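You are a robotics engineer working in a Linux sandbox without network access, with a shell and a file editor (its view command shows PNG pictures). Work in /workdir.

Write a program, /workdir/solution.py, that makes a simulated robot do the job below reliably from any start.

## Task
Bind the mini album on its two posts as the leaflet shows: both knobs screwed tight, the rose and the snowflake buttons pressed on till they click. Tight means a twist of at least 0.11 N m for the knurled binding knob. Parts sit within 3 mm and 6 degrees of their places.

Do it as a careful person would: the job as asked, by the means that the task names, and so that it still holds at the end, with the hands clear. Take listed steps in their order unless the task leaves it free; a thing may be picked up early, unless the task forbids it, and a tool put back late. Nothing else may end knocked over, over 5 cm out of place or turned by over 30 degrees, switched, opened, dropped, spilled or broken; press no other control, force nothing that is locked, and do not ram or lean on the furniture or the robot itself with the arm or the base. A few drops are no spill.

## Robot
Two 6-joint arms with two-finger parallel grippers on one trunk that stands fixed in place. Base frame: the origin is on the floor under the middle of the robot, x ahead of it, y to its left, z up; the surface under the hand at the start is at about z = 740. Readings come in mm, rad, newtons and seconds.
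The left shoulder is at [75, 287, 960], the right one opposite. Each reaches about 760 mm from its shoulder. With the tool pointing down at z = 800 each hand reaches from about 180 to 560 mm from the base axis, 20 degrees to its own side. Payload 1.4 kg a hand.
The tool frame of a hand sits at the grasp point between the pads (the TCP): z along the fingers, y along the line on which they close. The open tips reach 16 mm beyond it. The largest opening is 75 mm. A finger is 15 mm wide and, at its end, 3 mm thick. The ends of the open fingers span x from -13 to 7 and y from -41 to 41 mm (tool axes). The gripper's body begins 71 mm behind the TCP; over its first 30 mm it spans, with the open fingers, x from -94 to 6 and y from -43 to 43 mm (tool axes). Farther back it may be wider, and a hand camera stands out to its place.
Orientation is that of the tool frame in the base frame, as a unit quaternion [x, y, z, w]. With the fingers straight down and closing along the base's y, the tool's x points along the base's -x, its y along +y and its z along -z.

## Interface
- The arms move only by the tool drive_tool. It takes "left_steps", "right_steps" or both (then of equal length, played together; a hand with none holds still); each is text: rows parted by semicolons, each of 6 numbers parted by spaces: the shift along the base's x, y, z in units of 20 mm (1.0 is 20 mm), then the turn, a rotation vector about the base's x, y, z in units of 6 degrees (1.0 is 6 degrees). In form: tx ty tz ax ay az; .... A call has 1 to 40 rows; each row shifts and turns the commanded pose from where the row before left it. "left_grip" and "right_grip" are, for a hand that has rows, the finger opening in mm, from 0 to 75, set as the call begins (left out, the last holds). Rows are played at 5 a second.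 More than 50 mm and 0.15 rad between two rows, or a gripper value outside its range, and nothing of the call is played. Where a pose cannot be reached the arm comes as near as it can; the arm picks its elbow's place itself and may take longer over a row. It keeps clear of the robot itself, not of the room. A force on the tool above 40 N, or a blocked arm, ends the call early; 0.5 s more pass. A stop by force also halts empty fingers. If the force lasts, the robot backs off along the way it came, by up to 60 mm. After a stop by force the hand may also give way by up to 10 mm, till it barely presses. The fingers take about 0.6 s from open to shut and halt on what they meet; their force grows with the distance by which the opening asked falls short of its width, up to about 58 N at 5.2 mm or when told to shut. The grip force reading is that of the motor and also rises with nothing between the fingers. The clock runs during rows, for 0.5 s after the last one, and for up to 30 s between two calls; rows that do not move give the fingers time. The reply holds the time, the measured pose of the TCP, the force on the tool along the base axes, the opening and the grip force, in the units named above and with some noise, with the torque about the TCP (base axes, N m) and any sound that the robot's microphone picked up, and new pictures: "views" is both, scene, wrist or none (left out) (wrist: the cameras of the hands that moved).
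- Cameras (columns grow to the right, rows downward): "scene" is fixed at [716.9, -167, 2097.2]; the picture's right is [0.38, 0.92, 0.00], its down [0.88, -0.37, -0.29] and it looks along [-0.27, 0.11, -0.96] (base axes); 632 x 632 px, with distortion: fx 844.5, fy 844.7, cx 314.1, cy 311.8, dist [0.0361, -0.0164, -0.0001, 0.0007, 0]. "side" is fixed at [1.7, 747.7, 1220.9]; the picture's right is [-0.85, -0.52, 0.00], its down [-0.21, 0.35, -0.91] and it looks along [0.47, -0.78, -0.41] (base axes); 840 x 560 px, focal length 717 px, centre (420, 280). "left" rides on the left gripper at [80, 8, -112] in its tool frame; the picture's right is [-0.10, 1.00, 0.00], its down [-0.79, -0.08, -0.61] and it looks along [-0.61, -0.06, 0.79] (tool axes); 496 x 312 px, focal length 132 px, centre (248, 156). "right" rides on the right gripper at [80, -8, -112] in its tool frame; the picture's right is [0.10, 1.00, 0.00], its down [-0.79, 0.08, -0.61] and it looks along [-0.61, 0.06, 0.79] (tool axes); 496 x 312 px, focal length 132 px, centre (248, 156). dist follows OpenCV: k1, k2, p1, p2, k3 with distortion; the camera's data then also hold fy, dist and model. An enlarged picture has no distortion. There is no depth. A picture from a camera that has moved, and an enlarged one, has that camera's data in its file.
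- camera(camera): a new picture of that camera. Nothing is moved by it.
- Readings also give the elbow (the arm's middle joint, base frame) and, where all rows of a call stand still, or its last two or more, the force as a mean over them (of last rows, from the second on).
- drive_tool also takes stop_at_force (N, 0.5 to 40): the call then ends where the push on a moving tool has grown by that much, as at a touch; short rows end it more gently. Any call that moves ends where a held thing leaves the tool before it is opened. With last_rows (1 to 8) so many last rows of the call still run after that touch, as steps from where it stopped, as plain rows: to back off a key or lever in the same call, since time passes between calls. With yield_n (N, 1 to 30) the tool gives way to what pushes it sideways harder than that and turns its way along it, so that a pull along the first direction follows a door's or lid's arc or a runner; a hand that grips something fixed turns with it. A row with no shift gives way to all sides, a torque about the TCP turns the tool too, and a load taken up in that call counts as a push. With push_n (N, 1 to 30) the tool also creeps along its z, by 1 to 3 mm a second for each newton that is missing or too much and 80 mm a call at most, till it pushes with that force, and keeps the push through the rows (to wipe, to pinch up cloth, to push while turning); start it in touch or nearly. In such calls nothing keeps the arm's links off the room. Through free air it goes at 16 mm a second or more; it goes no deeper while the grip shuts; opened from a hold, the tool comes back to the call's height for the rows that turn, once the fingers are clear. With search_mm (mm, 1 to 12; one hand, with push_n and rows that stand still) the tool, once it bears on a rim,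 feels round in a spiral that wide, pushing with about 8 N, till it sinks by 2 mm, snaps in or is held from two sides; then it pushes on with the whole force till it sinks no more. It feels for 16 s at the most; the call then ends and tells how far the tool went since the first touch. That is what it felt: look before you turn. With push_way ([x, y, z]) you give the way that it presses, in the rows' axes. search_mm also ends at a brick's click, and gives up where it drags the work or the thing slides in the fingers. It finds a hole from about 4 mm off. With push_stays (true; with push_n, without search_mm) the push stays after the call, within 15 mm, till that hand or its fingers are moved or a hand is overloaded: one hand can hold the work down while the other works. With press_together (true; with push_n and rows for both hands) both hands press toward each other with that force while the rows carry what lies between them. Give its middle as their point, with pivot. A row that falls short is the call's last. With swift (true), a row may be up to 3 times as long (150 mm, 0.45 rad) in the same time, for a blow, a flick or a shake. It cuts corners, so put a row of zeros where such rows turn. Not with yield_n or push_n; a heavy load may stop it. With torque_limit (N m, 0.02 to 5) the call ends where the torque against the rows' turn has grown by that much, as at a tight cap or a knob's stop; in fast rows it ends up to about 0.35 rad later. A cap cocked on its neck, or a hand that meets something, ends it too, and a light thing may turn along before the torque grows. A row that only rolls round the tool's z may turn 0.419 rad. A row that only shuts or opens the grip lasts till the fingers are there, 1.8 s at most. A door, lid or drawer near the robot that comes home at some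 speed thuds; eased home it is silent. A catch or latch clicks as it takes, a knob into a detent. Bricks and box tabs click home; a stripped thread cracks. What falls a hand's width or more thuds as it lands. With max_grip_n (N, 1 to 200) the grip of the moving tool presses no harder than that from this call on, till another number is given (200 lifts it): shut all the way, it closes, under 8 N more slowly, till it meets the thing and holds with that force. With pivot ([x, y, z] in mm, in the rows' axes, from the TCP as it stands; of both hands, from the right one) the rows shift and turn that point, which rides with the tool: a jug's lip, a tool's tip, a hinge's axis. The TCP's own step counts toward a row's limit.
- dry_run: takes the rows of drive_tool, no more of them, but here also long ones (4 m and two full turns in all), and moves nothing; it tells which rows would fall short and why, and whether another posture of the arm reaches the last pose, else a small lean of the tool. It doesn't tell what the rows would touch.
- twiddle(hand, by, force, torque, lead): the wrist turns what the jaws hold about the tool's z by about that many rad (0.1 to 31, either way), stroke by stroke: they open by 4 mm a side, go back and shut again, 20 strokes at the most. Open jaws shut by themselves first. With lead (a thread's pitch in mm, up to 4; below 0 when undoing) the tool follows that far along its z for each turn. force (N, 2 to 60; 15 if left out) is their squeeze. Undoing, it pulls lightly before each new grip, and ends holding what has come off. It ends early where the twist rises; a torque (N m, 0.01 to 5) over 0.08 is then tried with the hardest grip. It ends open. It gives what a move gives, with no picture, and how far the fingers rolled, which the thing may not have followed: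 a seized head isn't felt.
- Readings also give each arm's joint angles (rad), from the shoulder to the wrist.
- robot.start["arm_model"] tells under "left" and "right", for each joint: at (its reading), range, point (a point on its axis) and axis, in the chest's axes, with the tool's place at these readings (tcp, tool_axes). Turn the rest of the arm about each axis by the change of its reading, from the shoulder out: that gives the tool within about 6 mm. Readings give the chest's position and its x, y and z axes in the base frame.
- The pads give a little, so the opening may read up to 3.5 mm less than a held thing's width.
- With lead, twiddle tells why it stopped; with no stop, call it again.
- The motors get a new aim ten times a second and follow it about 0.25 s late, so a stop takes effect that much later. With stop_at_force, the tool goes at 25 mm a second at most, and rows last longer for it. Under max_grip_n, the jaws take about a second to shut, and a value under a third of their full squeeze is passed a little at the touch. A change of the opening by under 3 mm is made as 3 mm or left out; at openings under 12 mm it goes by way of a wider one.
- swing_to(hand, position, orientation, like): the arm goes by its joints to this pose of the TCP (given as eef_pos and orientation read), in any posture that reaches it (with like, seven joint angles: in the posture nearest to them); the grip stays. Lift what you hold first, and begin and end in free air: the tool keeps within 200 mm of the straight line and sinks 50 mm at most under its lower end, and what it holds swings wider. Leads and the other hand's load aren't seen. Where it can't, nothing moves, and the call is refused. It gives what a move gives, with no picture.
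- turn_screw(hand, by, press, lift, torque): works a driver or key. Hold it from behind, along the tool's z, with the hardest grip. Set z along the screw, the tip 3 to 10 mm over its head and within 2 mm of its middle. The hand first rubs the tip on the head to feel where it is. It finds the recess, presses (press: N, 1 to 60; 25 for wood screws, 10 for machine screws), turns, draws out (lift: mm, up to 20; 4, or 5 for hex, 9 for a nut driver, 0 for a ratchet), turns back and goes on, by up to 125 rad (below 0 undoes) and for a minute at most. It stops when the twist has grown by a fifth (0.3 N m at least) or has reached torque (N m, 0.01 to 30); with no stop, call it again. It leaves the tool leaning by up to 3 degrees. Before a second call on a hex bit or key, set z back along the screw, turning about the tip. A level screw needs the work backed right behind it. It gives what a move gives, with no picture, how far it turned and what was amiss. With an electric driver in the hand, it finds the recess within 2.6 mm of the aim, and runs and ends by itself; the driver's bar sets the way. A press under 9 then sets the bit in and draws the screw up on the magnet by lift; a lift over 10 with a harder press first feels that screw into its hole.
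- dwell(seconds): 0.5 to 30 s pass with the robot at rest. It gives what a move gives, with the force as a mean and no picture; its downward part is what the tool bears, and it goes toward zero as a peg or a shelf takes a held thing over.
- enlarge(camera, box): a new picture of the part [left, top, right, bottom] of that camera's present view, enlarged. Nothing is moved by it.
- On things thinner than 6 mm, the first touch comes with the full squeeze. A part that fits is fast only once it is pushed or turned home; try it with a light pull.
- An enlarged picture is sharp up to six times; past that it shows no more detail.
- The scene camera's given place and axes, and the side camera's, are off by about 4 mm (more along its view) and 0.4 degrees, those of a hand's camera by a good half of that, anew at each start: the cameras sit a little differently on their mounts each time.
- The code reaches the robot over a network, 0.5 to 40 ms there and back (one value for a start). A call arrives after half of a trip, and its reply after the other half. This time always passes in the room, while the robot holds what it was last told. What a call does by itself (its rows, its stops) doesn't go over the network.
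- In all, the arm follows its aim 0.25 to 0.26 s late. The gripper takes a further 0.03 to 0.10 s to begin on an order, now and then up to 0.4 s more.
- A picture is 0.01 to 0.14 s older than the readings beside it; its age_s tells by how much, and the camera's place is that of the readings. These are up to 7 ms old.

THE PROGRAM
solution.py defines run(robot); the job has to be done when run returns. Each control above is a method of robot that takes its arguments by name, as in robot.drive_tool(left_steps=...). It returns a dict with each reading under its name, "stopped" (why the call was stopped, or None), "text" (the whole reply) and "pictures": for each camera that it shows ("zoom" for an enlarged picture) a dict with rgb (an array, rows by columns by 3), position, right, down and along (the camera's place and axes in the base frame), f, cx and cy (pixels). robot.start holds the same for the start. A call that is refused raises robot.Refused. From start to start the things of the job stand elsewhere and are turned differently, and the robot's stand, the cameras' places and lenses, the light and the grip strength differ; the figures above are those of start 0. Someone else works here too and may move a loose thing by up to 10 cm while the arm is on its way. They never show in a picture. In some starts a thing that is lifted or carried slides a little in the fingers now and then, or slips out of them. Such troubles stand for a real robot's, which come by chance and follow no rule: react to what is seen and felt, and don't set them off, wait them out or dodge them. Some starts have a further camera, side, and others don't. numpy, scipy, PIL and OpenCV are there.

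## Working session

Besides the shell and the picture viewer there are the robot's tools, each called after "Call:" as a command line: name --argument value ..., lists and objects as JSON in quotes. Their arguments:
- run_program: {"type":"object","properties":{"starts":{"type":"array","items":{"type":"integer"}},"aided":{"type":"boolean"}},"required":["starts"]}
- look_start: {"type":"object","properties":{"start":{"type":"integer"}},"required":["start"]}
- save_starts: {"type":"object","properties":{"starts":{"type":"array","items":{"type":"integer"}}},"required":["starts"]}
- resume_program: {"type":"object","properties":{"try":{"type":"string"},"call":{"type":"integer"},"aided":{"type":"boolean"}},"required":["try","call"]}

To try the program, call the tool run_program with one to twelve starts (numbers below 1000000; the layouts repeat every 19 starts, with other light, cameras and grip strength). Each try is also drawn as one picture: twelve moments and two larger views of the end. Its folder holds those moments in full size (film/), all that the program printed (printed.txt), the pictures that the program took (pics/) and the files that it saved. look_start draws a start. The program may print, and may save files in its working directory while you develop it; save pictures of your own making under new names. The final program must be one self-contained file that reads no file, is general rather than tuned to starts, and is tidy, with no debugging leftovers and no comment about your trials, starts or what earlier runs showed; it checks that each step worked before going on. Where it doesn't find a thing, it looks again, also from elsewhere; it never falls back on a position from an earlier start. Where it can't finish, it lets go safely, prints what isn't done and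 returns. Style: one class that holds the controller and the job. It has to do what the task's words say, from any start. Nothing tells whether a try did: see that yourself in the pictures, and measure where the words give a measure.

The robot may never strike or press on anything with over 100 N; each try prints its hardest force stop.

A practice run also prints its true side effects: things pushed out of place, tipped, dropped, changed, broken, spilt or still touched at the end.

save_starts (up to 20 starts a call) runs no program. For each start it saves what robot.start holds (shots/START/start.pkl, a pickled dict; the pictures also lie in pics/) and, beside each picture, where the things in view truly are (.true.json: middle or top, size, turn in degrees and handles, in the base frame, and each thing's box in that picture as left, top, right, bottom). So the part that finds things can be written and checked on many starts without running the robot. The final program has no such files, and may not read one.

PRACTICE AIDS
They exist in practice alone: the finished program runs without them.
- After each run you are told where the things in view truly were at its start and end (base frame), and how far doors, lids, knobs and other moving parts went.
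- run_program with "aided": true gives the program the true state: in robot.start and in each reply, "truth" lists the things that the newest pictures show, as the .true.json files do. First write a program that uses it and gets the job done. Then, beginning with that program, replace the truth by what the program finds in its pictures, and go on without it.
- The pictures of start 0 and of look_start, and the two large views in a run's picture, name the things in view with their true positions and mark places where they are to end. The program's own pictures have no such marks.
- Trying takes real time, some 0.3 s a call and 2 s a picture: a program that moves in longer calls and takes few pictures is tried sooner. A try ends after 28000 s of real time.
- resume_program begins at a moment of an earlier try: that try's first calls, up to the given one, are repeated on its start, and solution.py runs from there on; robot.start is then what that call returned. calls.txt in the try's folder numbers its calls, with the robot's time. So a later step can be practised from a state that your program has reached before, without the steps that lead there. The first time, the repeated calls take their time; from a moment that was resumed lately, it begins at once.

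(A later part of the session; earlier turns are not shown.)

```bash
cd /workdir && cat src/e_sheets.py
```

```text
    def centre_fingers(self, arm):
        """Finds the open fingertips in the hand camera, which tells how the camera truly sits."""
        T, width = inv(arm.mount), float(self.read(arm, 'width'))
        pic = self.zoom(arm, put(T, block(-10, 5, -width / 2 - 8, width / 2 + 8, -15, 18)), 3)
        fit = best_fit(pic, finger_model(width), T, [(x, y, 0) for x in (-3, 0, 3) for y in (-3, 0, 3)],
                       prior=np.diag([1e-3] * 3 + [1e6] * 3), reaches=(12, 8, 5, 3, 2))
        self.trace('fingers', arm, pic, fit, T)
        if fit.share > .75:
            arm.mount = inv(fit.T)
        return fit.share > .75

    def obstacles(self, arm):
        """What hides things from the hand camera: the fingers, what they hold, and the stack on the jig."""
        solids = self.finger_solids(arm)
        if arm.held is not None:
            solids += [put(inv(arm.mount) @ arm.held, solid) for solid in arm.part.solids]
        return solids

    def look_at_jig(self, arm, lost=False):
        """Corrects the arm's calibration by a look at the jig."""
        self.age_calibration(arm)
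        model, T = jig_model(self.stack), inv(self.camera(arm)) @ self.jig
        pic = self.zoom(arm, put(T, block(-50, 50, -80, 80, 0, 0)), 25 if lost else 6)
        stack = [put(T, block(-29, 29, -55, 55, 2.5, self.stack + 4))] * (self.stack > 3)
        hidden = shade(pic, self.obstacles(arm) + stack)
        leans = ((0, 0), (.09, 0), (-.09, 0), (0, .09), (0, -.09)) if lost else ((0, 0),)
        guesses = [inv(arm.mount) @ turn(x, y) @ arm.mount @ T @ frame((0, 0, z))
                   for x, y in leans for z in ((0, -8, 8) if lost else (0, -4, 4))]
        span, yaws = (40, np.arange(-3, 4) * .05) if lost else (10, (-.02, 0, .02))
        found = [search_edges(pic, model, guess, 2, span, yaws, 2 if lost else 1, hidden) for guess in guesses]
        starts = [T] + [pose for _, pose in sorted(found, key=lambda item: -item[0])[:3]]
        fit = max((fit_edges(pic, model, start, hidden=hidden, reaches=(8, 5, 3, 2, 2)) for start in starts),
                  key=lambda fit: fit.score)
        self.trace('jig', arm, pic, fit, T, hidden)
        seen = fit.score > 30 and fit.share > (.6 if fit.score > 45 else .7)
        if seen:
            self.calibrate(arm, fit, self.jig)
        return seen

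    def lean_for(self, arm, place, alpha, heights=(0,), bend=.7):
        """The least lean, forward or else sideways too, with which the hand gets to these heights over a place."""
        options = []
        for more, beta in product((0, .15, .3), np.radians(np.arange(0, 50, 2))):
            G = grip_pose(arm.side, alpha + more, beta)
            options.append((self.elbow(arm, *[raised(place, h) @ G for h in heights]), G))
            if options[-1][0] > bend:
                break
        return max(options, key=lambda option: option[0])[1]

    def calibrate_on_jig(self, arm):
        centred, seen = False, 0
        for x, y, z, alpha, yaw in CALIBRATION_VIEWS * 2:
            place = self.jig @ lying(x, y * arm.side, z, np.radians(yaw) * arm.side)
            with suppress(Blocked):
                self.glide(arm, place @ self.lean_for(arm, place, np.radians(alpha)), grip=75)
            centred = centred or self.centre_fingers(arm)
            seen += self.twice(self.look_at_jig, arm, seen < 3)
            if seen == len(CALIBRATION_VIEWS):
                break
        self.rest(arm)
        if seen < 3:
            raise Stuck(f'the {arm.name} hand camera does not find the jig')

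    def look_at_sheet(self, arm, part, span):
        """Finds a sheet within `span` of where it is thought to be: on a rack, on the table or aslant."""
        self.age_calibration(arm)
        model, T = sheet_model(part.kind), inv(self.camera(arm)) @ part.pose
        pic = self.zoom(arm, put(T, np.vstack(part.solids)), 3 + span * .7)
        hidden, fits = shade(pic, self.finger_solids(arm)), []
        for z, x, y in SLANTS if span > 10 else SLANTS[:1]:
            start = search_edges(pic, model, T @ frame((0, 0, z)) @ turn(x, y), 2.5, span, np.arange(-4, 5) * .03,
                                 hidden=hidden)[1]
            fits.append(best_fit(pic, model, start, [(0, y, 0) for y in (-2.5, 0, 2.5)], hidden=hidden,
                                 prior=np.diag([.01] * 3 + [1000] * 2 + [10])))
            if fits[-1].share > .85:
                break
        fit = max(fits, key=lambda fit: fit.score)
        self.trace(part.kind, arm, pic, fit, T, hidden)
        if fit.share < .6:
            return False
        seen = self.camera(arm) @ fit.T
        level = TABLE if seen[2, 3] < (TABLE + RAILS) / 2 else RAILS
        if abs(seen[2, 3] - level) < 5 and tilt(seen) < .04 and (part.floor < RAILS or level == TABLE):
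            self.calibrate(arm, fit, frame((0, 0, level)), (0, 1, 5))
            seen = self.camera(arm) @ fit.T
            part.pose, part.floor = lying(*seen[:2, 3], level, heading(seen)), min(part.floor, level)
        else:
            part.pose, part.floor = seen, seen[2, 3]
        return True

    def look_at_held(self, arm, afresh=False):
        """Finds how the held sheet sits in the fingers. Its distance is told well only against the bare table."""
        model, T = sheet_model(arm.part.kind), inv(arm.mount) @ arm.held
        pic = self.zoom(arm, put(T, np.vstack(arm.part.solids)), 6)
        hidden, prior = shade(pic, self.finger_solids(arm)), np.diag([.01] * 3 + [100, 100, 100])
        sight = inv(T)[:3, 3] / size(T[:3, 3])
        prior[:3, :3] += np.outer(sight, sight) * (.5 if afresh else 100)
        if arm.part.kind == 'spacer':
            prior[4, 4] = 1e6
        starts = [T @ frame((0, y, z)) for y, z in ((0, 0), (-2, 2), (2, -2), (-2, -2), (2, 2), (0, 5), (0, -5))]
        starts += [T @ turn(x, y) for x, y in ((.08, 0), (-.08, 0), (0, -.15), (0, -.3)) if prior[4, 4] < 1e3 or not y]
        fits = [fit_edges(pic, model, start, prior, hidden=hidden, mean=T) for start in starts]
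        fit = max(fits, key=lambda fit: fit.score + 2 * (fit is fits[0]))
        self.trace('held', arm, pic, fit, T, hidden)
        if fit.share > (.6 if fit.score > 55 else .7):
            arm.held = arm.mount @ fit.T

    def hover(self, arm, part, height, grip):
        """Travels to where the hand camera sees a part well."""
        place = lying(*part.pose[:3, 3], heading(part.pose))
        view = raised(place, height) @ self.lean_for(arm, place, .3, [height])
        self.travel(arm, view, grip=grip)

    def travel(self, arm, target, **options):
        """Goes over the posts' height and keeps in front of the leaflet, which stands behind the jig."""
        first, last = [raised(T, max(0, CLEAR - put(T, FINGER_CORNER)[2])) for T in (self.tool(arm), target)]
        corners, lane = [first, last], self.jig[0, 3] + 60
        if abs(first[1, 3] - last[1, 3]) > 60:
            corners[1:1] = [frame((min(0, lane - T[0, 3]), 0, 0)) @ T for T in (first, last) if T[0, 3] > lane]
        return self.glide(arm, *corners, target, **options)

    def rest(self, arm):
        target = frame((300, 290 * arm.side, 900)) @ grip_pose(arm.side, .26)
        if size((target - self.tool(arm))[:3, 3]) > 40:
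            self.travel(arm, target, speed=300)

    def make_way(self, arm, place):
        """Takes the other hand out of this one's way to a place."""
        other = self.right if arm is self.left else self.left
        if arm.side * place[1, 3] < -110:
            self.stand_aside(other, ASIDE[0])
        elif other.side * self.tool(other)[1, 3] < 450:
            self.rest(other)

    def settle(self, arm, target, tolerance=1.5, **options):
        """Goes to a pose nearby, and corrects until the tool is over it."""
        aim = target
        for _ in range(4):
            self.glide(arm, aim, speed=60, **options)
            miss = gap(self.tool(arm), target)
            if size(miss[:2]) < tolerance:
                break
            aim = frame(miss[:3] / 2) @ aim

    def holds(self, arm, width, tolerance=8):
        return abs(self.read(arm, 'width') + 1.1 - width) < tolerance

    def check_hold(self, arm, width):
        if not self.holds(arm, width):
            raise Lost

    def camera_clear(self, arm, tool):
        """Whether the hand camera stays above the album and whatever stands beside the work."""
        camera = (tool @ arm.mount)[:3, 3]
        over_jig = (np.abs(put(inv(self.jig), camera)[:2]) < (65, 90)).all()
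        return camera[2] > (830 if over_jig else 820 if abs(camera[1]) > 300 else 795)

    def setbacks(self, arm, alpha):
        """A cost for trying again what hasn't worked at this step."""
        return self.tried.count(arm.name) + 2 * self.tried.count((arm.name, alpha))

    # ------------------------------------------------------------ pages, spacers and cover

    def plan_sheet_grip(self, arm, part, onto=None):
        """The most upright grip that reaches the sheet, and the posts or another place, with the elbow well bent."""
        best, options = None, []
        for alpha, beta in product((20, 25, 30, 35), (0, 3, 6, 8, 12, 16, 20, 24)):
            grip = sheet_grip(part, arm.side, np.radians(alpha), np.radians(beta), 0 if onto else self.stack)
            if grip:
                grip.alpha = alpha
                grip.beta = beta  # dev
                grip.cost = ((alpha - 20) / 8) ** 2 + beta / 4 + 2 * grip.by_pad + self.setbacks(arm, alpha)
                options.append(grip)
        over = onto.pose if onto else self.jig @ frame(POSTS.mean(0) + (-HOLES[part.kind], 0, 8))
        for grip in sorted(options, key=lambda grip: grip.cost):
            taking = part.pose @ grip.pose
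            if best and grip.cost > best.cost or not self.camera_clear(arm, taking):
                continue
            bends = self.elbow(arm, taking, raised(taking, 20)), self.elbow(arm, over @ grip.pose)
            grip.cost += 50 * max(0, .8 - bends[0]) ** 2 + 50 * max(0, (.8 if onto else 1.15) - bends[1]) ** 2
            grip.bends = bends  # dev
            if min(bends) > .45 and (not best or grip.cost < best.cost):
                best = grip
        return best

    def plan_fetch(self, part):
        """The arm and the grip for a sheet, and the place to move it to first if no grip reaches the posts."""
        arms = sorted((self.left, self.right), key=lambda arm: -arm.side * (part.pose - self.jig)[1, 3])
        plans = []
        for arm in arms:
            grip = self.plan_sheet_grip(arm, part)
            plans += [(arm, grip, None)] * bool(grip)
            if grip and grip.cost < 7:
                break
        if plans:
            return min(plans, key=lambda plan: plan[1].cost)
        for place in self.vacant_places(part):
            if any(self.plan_sheet_grip(arm, place) for arm in arms):
                for arm in arms:
                    grip = self.plan_sheet_grip(arm, part, place)
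                    if grip:
                        return arm, grip, place
        raise Stuck(f'the {part.kind} sheet is out of reach')

    def vacant_places(self, part):
        """The empty places on the racks that suit a sheet, with those nearest to the jig first."""
        places = [new_part(part.kind, place.pose, place.floor) for place in self.racks
                  if (place.kind == 'spacer') == (part.kind == 'spacer')
                  and all(size((place.pose - other.pose)[:2, 3]) > 35 for other in self.loose if other is not part)]
        return sorted(places, key=lambda place: size((place.pose - self.jig)[:2, 3]))

    def take_sheet(self, arm, part, grip):
        """Picks a sheet up; False if it lies otherwise than the grip was planned for, or the grip went wrong."""
        planned = part.pose
        self.hover(arm, part, 55, grip.width + 14)
        self.spot(self.look_at_sheet, arm, part, 24)
        if abs((part.pose - planned)[2, 3]) > 2 or abs(tilt(part.pose) - tilt(planned)) > .04:
            return False
        self.glide(arm, part.pose @ grip.approach @ grip.pose)
        self.spot(self.look_at_sheet, arm, part, 6)
        self.settle(arm, part.pose @ grip.approach @ grip.pose, 2)
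        target, trim = part.pose @ grip.pose, np.array([0, 0, -grip.press])
        for _ in range(4):
            self.glide(arm, frame(trim) @ target, speed=60, free=False)
            miss = (self.tool(arm) - target)[:3, 3]
            self.trace('down', arm, dict(miss=gap(target, self.tool(arm))))
            if miss[2] < 1.5 + grip.press / 2 and abs(miss[0]) < 3:
                break
            trim = np.clip(trim - .8 * miss * (.6, 0, miss[2] > 0), -9, 9)
        if miss[2] < 2.5 + grip.press / 2:
            self.hold_still(arm, 3, grip=0, max_grip_n=32)
        self.trace('shut', arm, dict(miss=gap(target, self.tool(arm)), w=self.read(arm, 'width') - grip.width))
        if not self.holds(arm, grip.width, 2):
            self.let_go(arm, 35)
            return False
        held = inv(self.tool(arm)) @ part.pose
        arm.part, arm.held = part, frame((0, inv(grip.pose)[1, 3] - held[1, 3], 0)) @ held
        self.glide(arm, raised(self.tool(arm), 30), speed=100)
        self.check_hold(arm, grip.width)
        self.look_at_held(arm, afresh=True)
        return True

    def set_down(self, arm, place):
        """Puts what the hand holds down at a place."""
        part = arm.part
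        self.travel(arm, raised(place.pose, 20) @ inv(arm.held))
        self.glide(arm, raised(place.pose, -1) @ inv(arm.held), speed=60, free=False)
        self.let_go(arm, 35)
        part.pose, part.floor = place.pose, place.floor

    def thread_sheet(self, arm, grip):
        """Puts the held sheet's holes over the posts and takes it down as far as it goes."""
        holes, depth = frame((HOLES[arm.part.kind], 0, 0)), POSTS[0, 2] - grip.release
        tips = self.jig @ frame(POSTS.mean(0))

        def over(height, x=0):
            return frame((x, 0, height)) @ tips @ inv(arm.held @ holes)

        def height():
            return (self.tool(arm) @ arm.held @ holes - tips)[2, 3]

        self.travel(arm, over(16))
        for shift in TRIALS:
            self.check_hold(arm, grip.width)
            self.look_at_held(arm)
            self.glide(arm, over(7), speed=60)
            if not self.twice(self.look_at_jig, arm):
                self.look_at_jig(arm, lost=True)
            goal = frame((*shift, 0)) @ tips
            if self.aim(arm, arm.held @ holes, goal, spread=36) > 4:
                break
            z = self.dip(arm, arm.held @ holes, goal, 6)
            self.trace('dip', arm, dict(miss=self.miss, at=(self.tool(arm) @ arm.held @ holes - goal)[:2, 3], z=z))
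            if z < -2 and self.holds(arm, grip.width):
                for level, x in ((-11, -2), (-17, 1), (-depth, 0)):
                    self.glide(arm, over(max(level, -depth), x), speed=40, free=False)
                    self.trace('deeper', arm, dict(offset=(self.tool(arm) @ arm.held @ holes - tips)[:3, 3], z=height()))
                    if height() > level + 5.5 or level <= -depth:
                        break
                if height() < (-4 if depth < 12 else -5.5):
                    return True
            self.glide(arm, over(14), speed=60, free=False)
        self.glide(arm, over(30), speed=60, free=False)
        return False

    def let_go(self, arm, rise):
        """Takes the load off the arm, opens the fingers and lifts the hand."""
        here = self.tool(arm)
        self.unload(arm)
        self.hold_still(arm, 2, grip=self.read(arm, 'width') + 11)
        arm.held = arm.part = None
        self.glide(arm, raised(here, rise), speed=100, free=False)

    def press_down(self, arm, thickness):
        """Pushes the top sheet down the posts with the shut fingertips, as it may hang where the thread ends."""
        middle, tip = self.jig @ frame((23, 0, 0)), frame(FINGER_CORNER)
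        lean = self.lean_for(arm, middle, .4, (self.stack, 55), 1.1)[:3, :3]
        passed = (self.stack + LEDGE) / 2 + thickness - 1

        def over(height, shift=(0, 0)):
            return middle @ frame((*shift, height), lean) @ inv(tip)

        def height():
            return (self.tool(arm) @ tip - middle)[2, 3]

        self.glide(arm, over(54), speed=100, grip=0)
        for shift in np.array([(-3, 0), (0, 3), (0, -3), (2, 0)] * 3):
            self.settle(arm, over(50), grip=0)
            for drag in (shift, -shift / 2):
                self.glide(arm, over(LEDGE + thickness - 8, drag), speed=40, free=False)
                self.trace('tamp', arm, dict(offset=(self.tool(arm) @ tip - middle)[:3, 3]))
                if height() < LEDGE + thickness - 4.5:
                    self.glide(arm, over(self.stack + thickness - 3), speed=60, free=False)
                    self.trace('tamped', arm, dict(z=height() - self.stack - thickness))
                if height() < passed:
                    self.glide(arm, over(60), speed=100, free=False)
                    return True
            if thickness > 3:  # under the fingers a spacer takes the posts along, so it is nudged from both sides
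                self.glide(arm, over(50, (-2.5, 0)), speed=60, free=False)
                self.settle(arm, over(48, (-2.5, 0)), grip=30)
                for level, x in ((0, -2.5), (0, -11), (0, 6), (0, -11), (0, -2.5), (20, -2.5)):
                    self.glide(arm, over(max(self.stack + 6, LEDGE - 5) + level, (x, 0)), speed=25, free=False)
                    self.trace('nudge', arm, dict(offset=(self.tool(arm) @ tip - middle)[:3, 3]))
        self.glide(arm, over(60), speed=100, free=False)
        return thickness + self.stack > LEDGE - 2

    def bind_sheet(self, kind):
        """One attempt at putting the next sheet of this kind onto the posts."""
        part = max(self.located(kind), key=lambda part: part.pose[0, 3])
        arm, grip, place = self.plan_fetch(part)
        self.trace('plan', arm, dict(leans=(grip.alpha, grip.beta), cost=grip.cost, bends=grip.bends, relay=bool(place)))
        self.tried += [arm.name, (arm.name, grip.alpha)]
        self.make_way(arm, part.pose)
        if not self.take_sheet(arm, part, grip):
            return False
        if place or not self.thread_sheet(arm, grip):
            self.check_hold(arm, grip.width)
            self.set_down(arm, place or part)
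            return False
        self.let_go(arm, max(10, self.jig[2, 3] + 62 - self.tool(arm)[2, 3]))
        thickness = 4 if kind == 'spacer' else 2.3
        if not self.press_down(arm, thickness):
            raise Stuck(f'the {kind} sheet hangs on the posts')
        self.stack += thickness
        self.loose = [other for other in self.loose if other is not part]
        self.trace('seated', arm, part)
        return True
```

```bash
cd /workdir && cat src/g_scene.py; cat build.py; cat tmp/full_dev.py; cat tmp/t_shut.py
```

```text
    # ------------------------------------------------------------ looking over the table

    def stand_aside(self, arm, place):
        """Swings the hand out of the scene camera's view of the table."""
        x, y, z, yaw = place
        here, target = self.tool(arm), lying(x, y * arm.side, z, yaw * arm.side) @ FINGERS_DOWN
        if size((target - here)[:3, 3]) > 40:
            if here[2, 3] < 880:
                self.rest(arm)
            self.glide(arm, raised(self.tool(arm), max(0, 930 - self.tool(arm)[2, 3])), target, speed=300)

    def top_view(self, name, whole, pose, tiles):
        """The table as from straight above at the height of the racks, one cell to the millimetre."""
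        x, y = np.meshgrid(np.arange(*AREA[0]), np.arange(*AREA[1]), indexing='ij')
        points = put(inv(pose), np.stack([x, y, 0 * x + RAILS], -1))
        rgb, seen = np.zeros(x.shape + (3,), np.float32), in_picture(whole, pixels(whole, points), 1)
        for rows, cols in product(*[np.array_split(np.arange(n), parts) for n, parts in zip(x.shape, tiles)]):
            tile = np.ix_(rows, cols)
            uv = pixels(whole, points[tile][seen[tile]])
            if len(uv) > 100:
                box = np.clip([uv.min(0) - 8, uv.max(0) + 8], 0, whole['rgb'].shape[1::-1]).astype(int).ravel().tolist()
                pic = self.robot.enlarge(camera=name, box=box)['pictures']['zoom']
                rgb[tile] = sample(pic['rgb'], pixels(pic, points[tile]))
        return new_view(rgb * seen[..., None], pose[:3, 3])

    def views(self):
        """One top view after another: the scene camera's, with the arms out of its way, and then the hand cameras'."""
        for place in ASIDE:
            for arm in (self.left, self.right):
                with suppress(Blocked):
                    self.stand_aside(arm, place)
            yield self.top_view('scene', self.scene, camera_pose(self.scene), (2, 3))
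        for (x, lean), arm in product(OVERVIEWS, (self.right, self.left)):
            with suppress(Blocked):
                self.glide(arm, frame((x, 170 * arm.side, 950)) @ turn(y=-lean) @ FINGERS_DOWN, speed=300, grip=75)
            self.note(self.robot.dwell(seconds=.5))
            yield self.top_view(arm.name, arm.picture, self.camera(arm), (3, 4))

    def lookalike(self, kind, place, eye):
        """Whether a match is a picture on the leaflet, or a part of the album."""
        if self.jig is None:
            return False
        sight = put(inv(self.jig), np.linspace(place[:3, 3], eye, 100))
        on_album = (np.abs(sight[0, :2]) < (50, 80)).all() if kind in ROUND else kind == 'cover' and size(sight[0]) < 20
        return on_album or distance(sight, *LEAFLET).min() < -3

    def survey(self, kinds, yaws):
        """The places of things of these kinds, from as many views as it takes to be sure of all that are left."""
        found, counts = {kind: [] for kind in kinds}, {kind: max(self.todo.count(kind), 1) for kind in kinds}
        for view in self.views():
            self.trace('view', None, view)
            for kind in kinds:
                (least, sure), count = SCORES[kind], counts[kind]
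                for score, T in find_round(view, kind, 12) if kind in ROUND else find_flat(view, kind, yaws, 8):
                    if score > least and not self.lookalike(kind, T, view.eye):
                        misses = sum(part.kind == kind and size((part.pose - T)[:2, 3]) < 25 for part in self.missed)
                        found[kind].append((min((score - least) / (sure - least), 3) / 2 ** misses, T))
                found[kind] = best_apart(found[kind], count)
            kinds = [kind for kind in kinds if sum(trust >= 1 for trust, _ in found[kind]) < counts[kind]]
            if not kinds:
                break
        return [(kind, T) for kind, matches in found.items() for _, T in matches]

    def find_jig(self):
        found = self.survey(['jig'], np.radians(np.arange(-12, 13, 1.5)))
        if not found:
            raise Stuck('the jig is not to be seen')
        self.jig = found[0][1]

    def find_parts(self, kinds, yaws):
        self.loose += [new_part(kind, T) for kind, T in self.survey(kinds, np.radians(yaws))]
        self.note_floors()

    def note_floors(self):
        """A rack has a bar under the near edge of its first sheet; a sheet that has fallen onto the jig lies on that."""
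        sheets = [part for part in self.loose if part.kind not in ROUND]
        for part in sheets:
            nearer = [put(inv(part.pose), other.pose[:3, 3]) for other in sheets if other is not part]
            if distance(part.pose[None, :3, 3], self.jig, block(-50, 50, -80, 80, -20, 60))[0] < 15:
                part.floor = RAILS
            elif part.pose[2, 3] == RAILS and not any(-100 < x < 0 and abs(y) < 30 for x, y, _ in nearer):
                part.floor = TABLE + 4

    def located(self, kind):
        """The loose parts of a kind; they are looked for if none is known."""
        if not any(part.kind == kind for part in self.loose):
            self.find_parts([kind], np.arange(-90, 90, 3))
        parts = [part for part in self.loose if part.kind == kind]
        if not parts:
            raise Stuck(f'no {kind} is to be seen')
        return parts

    # ------------------------------------------------------------ the job

    def persist(self, step, kind, *where):
        """Repeats a step until it has worked, in other ways after setbacks, and looks for its part again if that is lost."""
        self.tried = []
        for _ in range(12):
            try:
                if step(kind, *where):
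                    return self.todo.remove(kind)
            except Blocked as blocked:
                self.trace('blocked', self.left, dict(t=self.reading['t']))
                self.tried += [blocked.arm.name] * 5
                self.clear_hands()
                if blocked.arm.part:
                    raise
            except Lost:
                self.trace('lost', self.left, dict(t=self.reading['t']))
                self.loose = [part for part in self.loose if part.kind != kind]
                for arm in (self.left, self.right):
                    if arm.part:
                        self.let_go(arm, 35)
        raise Stuck(f'the {kind} would not go into place')

    def clear_hands(self):
        """Puts back whatever is still held, and takes both hands away from the work."""
        for arm in (self.left, self.right):
            with suppress(Blocked):
                if arm.part:
                    self.set_down(arm, arm.part)
                if self.tool(arm)[2, 3] < 880:
                    self.rest(arm)

    def run(self):
        try:
            self.find_jig()
            for arm in (self.right, self.left):
                self.calibrate_on_jig(arm)
            self.find_parts(sorted(set(self.todo)), np.arange(-30, 31, 3))
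            self.racks = [new_part(part.kind, part.pose, part.floor) for part in self.loose if part.kind not in ROUND]
            for kind in SHEETS:
                self.persist(self.bind_sheet, kind)
            for kind, seat in SEATS:
                self.persist(self.fit_round, kind, seat)
        except (Stuck, self.robot.Refused) as trouble:
            print(f'Stopped: {trouble}. Not yet fitted: {", ".join(self.todo)}.')
        self.clear_hands()


def run(robot):
    AlbumBinder(robot).run()
import glob,re
s=''.join(open(f).read() for f in sorted(glob.glob('/workdir/src/*.py')))
open('/workdir/album.py','w').write(s)
out=[];depth=0
for l in s.split('\n'):
    if depth or l.strip().startswith('self.trace(') or l.rstrip().endswith('# dev'):
        depth+=l.count('(')-l.count(')'); continue
    out.append(l)
t='\n'.join(out).replace("    def trace(self, *what):\n        pass\n\n","")
open('/workdir/final.py','w').write(t)
import sys; sys.path.insert(0,'/workdir')
from devbase import *
cv2.setNumThreads(1)
def run(robot): guarded(Full(Counted(robot)).run)
import sys; sys.path.insert(0,'/workdir')
from devbase import *
cv2.setNumThreads(1)
class X(Full):
    B=False
    def hold_still(s,arm,rows=1,**o):
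        if o.get('grip')!=0: return super().hold_still(arm,rows,**o)
        a=s.tool(arm); cmd=s.linkage(arm,arm.q)[0]; pre=gap(cmd,arm.command)[:3]; R=s.cur.pose[:3,:3]
        if s.B: s.unload(arm)
        b=s.tool(arm)
        r=super().hold_still(arm,rows,**o); c=s.tool(arm)
        say('SHUT',s.cur.kind,'B' if s.B else 'A','preload',pre@R,'unload',gap(a,b)[:3]@R,'shut',gap(b,c)[:3]@R)
        return r
    def go(s):
        s.find_jig()
        for arm in (s.right,s.left): s.calibrate_on_jig(arm)
        s.find_parts(['knob','button','rose','spacer'],np.arange(-30,31,3))
        s.racks=[new_part(p.kind,p.pose,p.floor) for p in s.loose if p.kind not in ROUND]
        for i in range(4):
            for j,part in enumerate([p for p in s.loose if p.kind in ROUND]):
                s.tried=[]; s.B=(i+j)%2; s.cur=part
                plan=s.plan_carry(part,part.pose,s.jig@COVER@frame((0,0,12)),1.15)
                if plan.cost>10: continue
                s.make_way(plan.arm,part.pose)
                try:
                    if s.take_round(plan,part):
                        arm=plan.arm
                        s.glide(arm,raised(part.pose,-1)@inv(arm.held),speed=60,free=False); s.let_go(arm,35)
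                    else: say('FAILED')
                except Lost: say('LOST')
def run(robot): guarded(X(Counted(robot)).go)
```

```bash
cd /workdir && cat src/c_parts.py src/c_ugrips.py; cat devbase.py; grep -h SHUT runs/039_*/log.txt | head -80
```

```text
# ---------------------------------------------------------------- the things of the job
# Each part's frame has its origin under its middle, x towards the bound edge and y along it.

TABLE, RAILS = 740.0, 752.0
SHEETS = ['purple', 'spacer', 'teal', 'spacer', 'white', 'spacer', 'red', 'spacer', 'green', 'spacer', 'cover']
POSTS = np.array([(20.5, 36, 45), (20.5, -36, 45)])
LEDGE = 36.7  # where the posts' thread ends in a small step
TABS = {'purple': -40, 'teal': -20, 'white': 0, 'red': 20, 'green': 40}
HOLES = {'spacer': 0, 'cover': 17, **dict.fromkeys(TABS, 17)}
COVER = frame((3.5, 0, 33.8))  # the front cover's place in the jig's frame
# The round parts in their order, each with the tip of its post or stud in the front cover's frame.
SEATS = [('knob', (17, 36, 11.2)), ('knob', (17, -36, 11.2)),
         ('rose', (-7, 0, 7)), ('button', (-13, 37, 7)), ('button', (-13, -37, 7))]
ROUND = {'knob': (9, 11.3), 'button': (7.9, 8), 'rose': (12, 12)}
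PITCH = .8
TIGHT = (.22, .15)  # N m, to tighten a knob and to check it; it needs .11
# The patch of colour that marks a round part: its radius and height, gold (1) or blue (-1), and its contrast.
PATCHES = {'knob': (9, 5, 1, .7), 'button': (7.5, 3, -1, .15), 'rose': (2.8, 11.5, 1, .3)}
# How a sheet may lie other than thought: higher by so much, and tilted about its x and its y.
SLANTS = [(0, 0, 0), (-12, 0, 0), (7, 0, 0), (-5, .11, 0), (-5, -.11, 0), (-5, 0, .22), (-5, 0, -.22), (3, 0, .14), (3, 0, -.14)]
# How the colour changes from a sheet's face to whatever lies beside it.
FACES = {'purple': (0, .7, -.7), 'teal': (.8, -.4, -.4), 'white': DARKER, 'red': (-.7, .7, 0), 'green': (.7, -.7, 0),
         'cover': YELLOWER}
# Colours against the table's, as the logarithms of red over green, of blue over green, and of green.
TINTS = {'purple': (.2, .6, -.6), 'teal': (-.7, .1, -.05), 'white': (-.03, .03, .25), 'red': (.75, .15, -.8),
         'green': (-.4, -.28, -.27), 'cover': (-.12, .44, -.66), 'jig': (-.1, .4, -.66), 'spacer': (.26, -.28, -.55),
         'knob': (.14, -.66, -.33), 'button': (-.12, .085, .03), 'rose': (.01, -.05, -.34)}
SPREADS = {'knob': (.15, .3, .3), 'button': (.075, .09, .35), 'rose': (.06, .1, .25)}
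# The circles that a round part shows from above, each as its height and its radius.
RIMS = {'knob': [(0, 9), (11, 9)], 'button': [(0, 7.9), (8, 7.9)], 'rose': [(5, 11), (7, 9), (9, 7), (11, 5)]}
DEBUG = {}  # dev
# The score from which a match counts at all, and the one that makes it sure.
SCORES = {'jig': (.85, 1.05), **dict.fromkeys(TABS, (.82, 1.02)), 'white': (.98, 1.2), 'cover': (1, 1.2), 'spacer': (1.05, 1.25),
          'knob': (.17, .3), 'button': (.13, .22), 'rose': (.25, .34)}
LEAFLET = frame((140, 0, -12)) @ turn(y=.3), block(0, 90, -210, 210, 0, 300)  # a box around it, in the jig's frame
AREA = np.array([(170, 790), (-480, 480)])  # where things are looked for, in x and in y


def jig_model(stack=0.0):
    rows = [rectangle(-49.6, 49.6, -79.5, 79.5, -1.2, cut=4, drop=10.1, change=BLUER, weight=.4)]
    for s in (1, -1):
        bracket = s * np.array([(31.5, 40), (37.03, 40), (37.03, 63.53), (-37.03, 63.53), (-37.03, 40), (-31.5, 40)])
        rows += [chain(bracket, 3, cut=.7, drop=3, change=LIGHTER, step=2),
                 edge((30.45 * s, -38 * s, 2.5), (30.45 * s, 38 * s, 2.5), change=YELLOWER),
                 rod(20.5, 36 * s, stack + 6, 37, 2.2, change=BLUER, weight=.4),
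                 ring(0, 71.9 * s, -.1, 3.1, change=YELLOWER)]
    return np.vstack(rows)


def sheet_model(kind):
    if kind == 'spacer':
        return np.vstack([rectangle(-8, 8, -55, 55, 4, cut=2, drop=drop, step=2, weight=.6) for drop in (0, 4)]
                         + [ring(0, y, 4, 2.82, weight=1.5) for y in (36, -36)])
    face = FACES[kind]
    rim = np.vstack([rectangle(-25, 25, -55, 55, 2.5, cut=4, drop=2.5, weight=.5),
                     rectangle(-25, 25, -55, 55, 2.5, cut=4, change=face)])
    holes = [ring(17, y, 2.5, 2.85, change=np.negative(face), weight=1.5) for y in (36, -36)]
    if kind == 'cover':
        return np.vstack([rim, *holes])
    y = TABS[kind]
    rim = rim[(rim[:, 0] > -24) | (np.abs(rim[:, 1] - y) > 11)]
    tab = edge((-32, y + 7, 2.5), (-32, y - 7, 2.5), change=face, step=2)
    pad = rectangle(-21, 5, -44, 44, 6.5, change=ANY if kind == 'white' else DARKER, weight=.6)
    return np.vstack([rim, tab, pad, *holes])


def round_model(kind):
    """The edges of a round part that a camera on its -x side sees."""
    radius, height = ROUND[kind]
    change = BLUER if kind == 'knob' else ANY
    foot = ring(0, 0, 0, radius, 64, change=change)
    rows = [foot[foot[:, 0] < -1]]
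    if kind == 'rose':
        tip = ring(0, 0, 13.9, 1.6, 20, change=BLUER)
        rows += [tip[tip[:, 0] > 0], *(rod(0, 0, z, z + 1, 1.75 + .55 * (13.9 - z), BLUER) for z in (11.5, 12.2, 12.9))]
    elif kind == 'knob':
        dome = ring(0, 0, 12.3, 8.5, 48, change=change, weight=.3)
        rows += [dome[dome[:, 0] > 3], rod(0, 0, .5, height, radius, change, step=1)]
    else:
        rows += [ring(0, 0, height, radius, 48), rod(0, 0, .5, height, radius, step=1)]
    return np.vstack(rows)


def top_model():
    """The front cover on the posts, with its studs."""
    rows = [rectangle(-25, 25, -55, 55, 2.4, cut=4, change=YELLOWER)]
    rows += [rod(x, y, 3.4, 6.3, 1.9, BLUER, 1.5, .7) for _, (x, y, _) in SEATS[2:]]
    rows += [rod(17, y, 4, 9.5, 2.15, BLUER, .7, 1) for y in (36, -36)]
    return np.vstack(rows)


def finger_model(width):
    """Outline of both fingertips in the tool's frame."""
    half, rows = width / 2 + .1, []
    corners = np.array([(-22.5, half, -2), (-6.7, half, 16), (4.4, half, 16), (4.4, half + 2.7, 16), (4.4, half + 6.3, -4)])
    for a, b in zip(corners, corners[1:]):
        cut = (b - a) / size(b - a) / 2
        rows += [edge(a + cut, b - cut, change=LIGHTER, step=1),
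                 edge((b - cut) * (1, -1, 1), (a + cut) * (1, -1, 1), change=LIGHTER, step=1)]
    return np.vstack(rows)


# A finger in two convex pieces, from its inner face outwards.
FINGER = [np.array([(x, y, z) for z, back, front, thick in slices for x in (back, front) for y in (0, thick)])
          for slices in (((16, -6.7, 4.4, 2.7), (-8, -28, 5, 7.5)), ((-8, -28, 5, 7.5), (-72, -85, 7, 32)))]
FINGER_CORNER = np.array([4.4, 0, 16])




# ---------------------------------------------------------------- the arms

JOINTS = [0, 1, 3, 4, 5, 6]
FRICTION = np.array([6, 14, 11, 11, 8, 8]) / 1000
STIFFNESS = np.array([80, 80, 80, 10, 10, 10]) * 1000  # N mm a radian
PLAY = np.array([2.7, 1.4, 1.1, .4, 1.2, .3]) / 1000
# Doubt about what the readings hide: the stand, joint zeros, sag, play, the tool's seat, and a local rest.
DOUBT = np.r_[[15] * 3, [.008] * 3, [.05] * 6, [.02] * 6, [.001] * 6, [1.5] * 3, [.004] * 3, .5, .5, .6, [.0015] * 3]
# Shifts of the aim, one for each try at a hole, against errors that looking doesn't show.
TRIALS = [(0, 0), (0, 0), (0, 1), (0, -1), (0, 0), (1, 0), (-1, 0), (0, 2), (0, -2), (1, 1), (-1, -1), (1, -1), (-1, 1)] * 2
ROUND_TRIALS = [(0, 0), (0, 0), (-1, 0), (1, 0), (-1, -1), (-1, 1), (-2, 0), (0, 0), (0, -1), (0, 1), (2, 0), (-3, 0)]
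FINGERS_DOWN = np.diag([-1., 1, -1, 1])
CLEAR = 840.0  # the height at which the fingertips travel; they sag on the way
# Places out of the scene camera's way for the left hand, as x, y, z and heading; the right one's are mirrored.
ASIDE = [(150, 490, 980, .9), (230, 250, 1020, 0), (40, 500, 1000, 1.3)]
OVERVIEWS = [(340, 0), (480, .25)]  # x and forward lean of a hand that looks over the table
CALIBRATION_VIEWS = [(-20, 30, 75, 20, 0), (-45, 40, 70, 0, 15), (0, 30, 62, 30, -15), (-10, 0, 70, 10, -5),
                     (-10, 0, 110, 25, 20)]


def grip_pose(side, alpha, beta=0.0, at=(0, 0, -4)):
    """The tool in a part's frame, closing along x and leant by alpha to its camera's side and by beta backwards.

    The fingers' lowest corners are as deep as `at`, and their faces are centred on it.
    """
    lean = turn(y=-beta) @ turn(x=-alpha * side) @ turn(z=-side * np.pi / 2) @ FINGERS_DOWN
    return frame(np.add(at, (0, side * (7.5 - 8.6 * alpha), 0))) @ lean @ frame(-FINGER_CORNER)


def round_grip(side, alpha):
    """The tool in the frame of a round part, with the fingertips level with its foot and the camera on its -x side."""
    return turn(z=side * np.pi / 2) @ grip_pose(side, alpha, at=(0, 0, 0))


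def sheet_grip(part, side, alpha, beta, stack):
    """A grip across a sheet, or None if what lies under it, or the stack, is in the way.

    Leant far back, the hand takes a page between its near edge and its pad, with the far finger on the page.
    `release` is the height of the holes at which the near finger comes down on what lies below.
    """
    spacer, sine = part.kind == 'spacer', np.sin(beta)
    by_pad = beta > .15 and part.kind in TABS
    near = -8 if spacer else -32 if part.kind == 'white' else -25
    far, top = (8, 4) if spacer else (5, 6.5) if by_pad else (25, 2.5)
    width = (far - near) * np.cos(beta) + top * sine
    room = top + part.pose[2, 3] - part.floor - (width + 5) * sine
    overlap = min(room, 4 if by_pad else top + (4 if beta < .06 and part.kind in TABS else 1.5))
    drop = overlap - top + width * sine
    release = stack + max(drop + (4 if spacer else -4 if stack > 3 else 0), 1.5)
    if overlap < min(3, top) - .5 or release > POSTS[0, 2] - 5:
        return None
    at = (far + overlap * np.tan(beta) - width / 2 * np.cos(beta), {'teal': 4, 'red': -4}.get(part.kind, 0),
          top - overlap - width / 2 * sine)
    return SimpleNamespace(pose=grip_pose(side, alpha, beta, at), width=width, release=release, by_pad=by_pad,
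                           press=2.5 if by_pad or overlap == room else 0,
                           approach=frame(np.array([-np.tan(beta), 0, 1]) * (drop + 7 * sine + 14)))


def new_part(kind, pose, floor=TABLE):
    if kind in ROUND:
        radius, height = ROUND[kind]
        solids = [np.vstack([ring(0, 0, z, radius + .5)[:, :3] for z in (0, height + 2)])]
    elif kind == 'spacer':
        solids = [block(-8, 8, -55, 55, 0, 4)]
    else:
        solids = [block(-25, 25, -55, 55, 0, 2.5), block(-21, 5, -44, 44, 0, 6.5)]
        if kind in TABS:
            solids.append(block(-32, -25, TABS[kind] - 9.5, TABS[kind] + 9.5, 0, 2.5))
    return SimpleNamespace(kind=kind, pose=pose, floor=floor, solids=solids)


class Stuck(Exception):
    """The job can't go on."""


class Blocked(Stuck):
    """An arm hasn't got to where it was sent."""

    def __init__(self, arm):
        super().__init__(f'the {arm.name} arm is blocked')
        self.arm = arm


class Lost(Exception):
    """A part isn't where it was thought to be."""


from album import *
from dbg import *
import copy
rad=np.radians
JIG={0:(490,-50),1:(540,-100),2:(490,50),3:(440,0),4:(440,0),5:(440,0),6:(440,-100),7:(540,0),8:(440,50),9:(440,50),10:(440,-100),11:(490,-50),12:(440,0),13:(490,50),14:(440,-100),15:(490,50),16:(440,-50),17:(490,50),18:(440,0)}
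JIG={k:(v[0]-3.5,v[1]-5) for k,v in JIG.items()}
START=int(os.getcwd().split('start')[-1].split('_')[0]) if 'start' in os.getcwd() else 0
def say(*a):
    with open('log.txt','a') as f: print(*a,file=f)
class Dev(AlbumBinder):
    n=0
    def trace(s,tag,arm,pic=None,fit=None,T=None,hidden=None,**kw):
        if isinstance(pic,dict) and 'rgb' not in pic: return say('  ',tag,*[f'{k}={sixd(v) if k=="miss" else np.round(np.array(v)*1,2)}' for k,v in pic.items()])
        s.n+=1
        if pic is not None: save(f'd{s.n:03d}_{tag}.jpg',draw(pic,[fit] if fit else [],hidden=hidden))
        a=copy.copy(arm); a.picture=None
        dump('log.pkl',dict(n=s.n,tag=tag,arm=copy.deepcopy(a),pic=pic and dict(pic,rgb=cv2.imencode('.jpg',pic['rgb'],[1,95])[1]),fit=fit,T=T,hidden=None if hidden is None else cv2.imencode('.png',hidden)[1],tool=s.tool(arm),width=float(s.read(arm,'width')),stack=s.stack,jig=s.jig,**kw))
        if fit: say(f'[{s.n}]',tag,arm.name,'%.2f %d'%(fit.share,fit.score),sixd(untwist(inv(T)@fit.T)))
    def show(s,arm,tag,T=None):
        say(tag,'t=%.1f'%s.reading['t'],'err',sixd(gap(T,s.tool(arm))) if T is not None else '','F',s.read(arm,'force'),'w',s.read(arm,'width'),s.read(arm,'grasp_force'),s.reading['stopped'] or '')
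    def park(s,a): s.glide(a,frame((230,330*a.side,930))@grip_pose(a.side,rad(15)),grip=75)
    def truth(s,word): return sorted([t for t in s.robot.start['truth'] if word in t['name']],key=lambda t:t['centre'][0])
    def sheet(s,t): return lying(*t['centre'][:2],752,rad(t['yaw']+90))@frame((3.5 if 'page' in t['name'] else 0,0,0))
def guarded(f):
    import traceback
    try: f()
    except Exception: say(traceback.format_exc())
def keep_state(s,name='state.pkl'):
    pickle.dump({k:v for k,v in s.__dict__.items() if k!='robot'},open(name,'wb'))
def resumed(cls,robot,path):
    s=cls.__new__(cls); s.__dict__.update(pickle.load(open(path,'rb'))); s.robot=robot; return s

import time
class Full(Dev):
    t0=time.time()
    def note(s,reply):
        if reply.get('heard') or (reply['stopped'] and 'torque grew' not in reply['stopped']): say('EVENT t=%.0f'%reply['t'],reply.get('heard'),reply['stopped'])
        if 'out of reach' in reply['text']: say('EVENT t=%.0f'%reply['t'],[l for l in reply['text'].split('\n') if 'out of reach' in l])
        if time.time()-s.t0>7000 or reply["t"]>3000: raise RuntimeError('dev cap')
        return super().note(reply)
    def trace(s,tag,a,pic=None,*r,**kw):
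        if tag=='view': s.n+=1; return save(f'd{s.n:03d}_view.jpg',pic.rgb.astype(np.uint8))
        if tag=='seated': return say('seated')
        super().trace(tag,a,pic,*r,**kw)
    def find_parts(s,*a):
        super().find_parts(*a); say('SURVEY jig',sixd(untwist(s.jig)),*['%s%s'%(p.kind,np.r_[p.pose[:2,3],np.degrees(heading(p.pose)),p.floor].round().astype(int)) for p in s.loose])
    def persist(s,step,kind,*w):
        say('=====',kind,'t=%.0f wall=%.0f cpu=%.0f calls=%d'%(s.reading['t'],time.time()-s.t0,time.process_time(),s.robot.count),time.strftime('%H:%M'))
        keep_state(s,'state%02d.pkl'%(16-len(s.todo))); super().persist(step,kind,*w)
    def clear_hands(s):
        super().clear_hands(); say('===== END todo',s.todo,'t=%.0f wall=%.0f cpu=%.0f'%(s.reading['t'],time.time()-s.t0,time.process_time()))
class Counted:
    def __init__(s,r): s.r=r; s.count=0; s.start=r.start; s.Refused=r.Refused
    def __getattr__(s,k):
        f=getattr(s.r,k)
        def g(**kw): s.count+=1; return f(**kw)
        return g
SHUT knob A preload [ -5.86  -2.72 -16.19] unload [0. 0. 0.] shut [ 0.91 -1.4   0.14]
SHUT knob B preload [ -5.59   3.92 -14.  ] unload [ 0.34 -0.21  0.13] shut [0.12 0.23 0.05]
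SHUT button A preload [ -3.69  -4.41 -14.67] unload [0. 0. 0.] shut [ 1.08 -1.09 -0.76]
SHUT button B preload [-4.35  2.8  -9.96] unload [0.94 0.17 1.08] shut [-0.01 -0.06 -0.22]
SHUT rose A preload [-2.24  1.38 -8.48] unload [0. 0. 0.] shut [1.53 0.09 0.2 ]
SHUT knob B preload [ -3.05   3.11 -13.62] unload [1.73 0.27 2.65] shut [0.52 0.06 0.62]
SHUT knob A preload [ -4.44   0.9  -13.71] unload [0. 0. 0.] shut [ 1.29 -1.58 -0.37]
SHUT button B preload [ -3.69   0.6  -13.01] unload [-0.39  0.39  0.6 ] shut [0.92 0.01 0.44]
SHUT button A preload [ -4.12   3.21 -10.33] unload [0. 0. 0.] shut [ 1.6   0.55 -0.1 ]
SHUT rose B preload [-1.95  1.17 -7.94] unload [ 0.22 -0.07  0.29] shut [0.93 0.07 0.48]
SHUT knob A preload [ -5.44  -0.77 -15.07] unload [0. 0. 0.] shut [ 0.75 -1.64  0.05]
SHUT knob B preload [ -1.07   1.02 -12.11] unload [0.15 0.01 0.33] shut [-0.28 -0.36 -0.14]
SHUT button A preload [ -3.73  -1.2  -14.67] unload [0. 0. 0.] shut [ 0.23 -0.28 -0.2 ]
SHUT button B preload [ -3.29   0.62 -10.36] unload [ 0.13 -0.34  0.35] shut [ 0.04 -0.37 -0.01]
SHUT rose A preload [-2.83 -1.15 -8.77] unload [0. 0. 0.] shut [ 1.32 -0.9  -0.05]
SHUT knob A preload [ -2.77   1.31 -11.46] unload [0. 0. 0.] shut [ 1.8  -1.15 -0.26]
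SHUT button B preload [ -2.64   1.46 -14.64] unload [-0.01 -0.41  0.29] shut [-0.09  0.12 -0.16]
SHUT button A preload [-1.63 -0.11 -9.72] unload [0. 0. 0.] shut [3.06 0.1  0.01]
SHUT rose B preload [-0.95  1.4  -8.01] unload [-0.26  0.17  0.22] shut [ 1.24 -0.11  0.11]
SHUT knob A preload [ -3.7   -2.06 -16.53] unload [0. 0. 0.] shut [ 1.16 -2.3  -0.04]
SHUT knob B preload [ -2.1    4.83 -13.45] unload [ 0.1  -0.09  0.58] shut [0.18 0.   0.06]
SHUT button A preload [ -2.48  -1.16 -13.94] unload [0. 0. 0.] shut [ 2.9  -1.53  0.  ]
SHUT rose A preload [ -1.85   2.8  -10.45] unload [0. 0. 0.] shut [ 0.47  0.67 -0.54]
SHUT knob B preload [ -1.64  -1.49 -15.69] unload [-0.86 -0.28  1.81] shut [ 0.24  0.27 -0.15]
SHUT knob A preload [ -5.18   2.71 -13.38] unload [0. 0. 0.] shut [ 0.36 -0.83  0.02]
SHUT button A preload [-2.22  0.04 -9.18] unload [0. 0. 0.] shut [ 0.81 -0.69  0.22]
SHUT rose B preload [ -0.36  -2.77 -10.28] unload [ 0.09 -0.02  0.52] shut [ 0.02 -0.14 -0.14]
SHUT knob B preload [ -2.72   4.16 -13.51] unload [0.69 0.27 0.95] shut [ 0.25  0.27 -0.15]
SHUT button B preload [-3.11 -2.26 -9.34] unload [ 0.05 -0.13  0.49] shut [ 0.01 -0.34 -0.01]
SHUT rose A preload [-2.35 -3.21 -9.98] unload [0. 0. 0.] shut [ 3.19 -0.26  0.02]
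SHUT knob A preload [ -2.89   2.79 -13.35] unload [0. 0. 0.] shut [4.46 0.61 0.03]
SHUT button A preload [-3.54 -1.48 -9.06] unload [0. 0. 0.] shut [ 0.29 -2.52 -0.03]
SHUT rose B preload [-1.86 -4.06 -9.75] unload [ 0.09 -0.29  0.55] shut [ 0.16  0.27 -0.1 ]
SHUT knob A preload [-3.06  1.95 -7.08] unload [0. 0. 0.] shut [ 2.21 -3.27 -0.22]
SHUT knob B preload [ -2.93   3.28 -13.95] unload [0.07 0.09 0.42] shut [-0.   -0.05 -0.14]
SHUT button A preload [-4.5  -0.02 -9.93] unload [0. 0. 0.] shut [ 0.69 -0.3  -0.24]
SHUT knob A preload [ -0.33   2.37 -14.59] unload [0. 0. 0.] shut [ 4.59  0.45 -0.1 ]
SHUT knob B preload [ -2.96   0.41 -14.17] unload [-0.06 -0.18  0.4 ] shut [-0.01 -0.33 -0.01]
SHUT button A preload [ -4.88  -1.15 -15.22] unload [0. 0. 0.] shut [ 0.59 -2.45 -0.08]
SHUT rose A preload [-1.92  0.88 -8.42] unload [0. 0. 0.] shut [ 0.33 -1.41 -0.2 ]
SHUT knob B preload [ -2.27   1.49 -14.36] unload [ 0.27 -0.3   0.82] shut [0.06 0.22 0.02]
SHUT knob A preload [ -2.88  -2.16 -13.45] unload [0. 0. 0.] shut [ 0.73 -1.43 -0.23]
SHUT button B preload [ -2.58  -0.53 -14.13] unload [0.02 0.29 0.65] shut [-0.07  0.09  0.1 ]
SHUT rose B preload [-1.49 -2.3  -8.46] unload [ 0.19 -0.18  0.34] shut [0.41 0.45 0.19]
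SHUT knob A preload [ -3.03   0.49 -14.12] unload [0. 0. 0.] shut [2.85 0.11 0.29]
SHUT knob B preload [ -3.52   1.31 -12.29] unload [-0.02 -0.25  0.56] shut [ 0.06  0.14 -0.08]
SHUT button A preload [ -2.7   -1.34 -13.47] unload [0. 0. 0.] shut [ 2.29 -1.42  0.01]
SHUT rose A preload [-1.88 -3.25 -8.12] unload [0. 0. 0.] shut [ 0.8  -2.01 -0.05]
SHUT knob B preload [ -4.33   2.45 -14.26] unload [ 0.79 -0.27  0.95] shut [ 0.41 -0.17  0.39]
SHUT knob A preload [ -1.78  -2.2  -12.61] unload [0. 0. 0.] shut [ 0.68 -0.55 -0.02]
SHUT button B preload [ -3.02  -1.64 -14.07] unload [0.08 0.03 0.54] shut [-0.02  0.05 -0.  ]
SHUT rose B preload [ 2.6  -1.85 -7.01] unload [-0.08 -0.02  0.37] shut [0.26 0.07 0.09]
```

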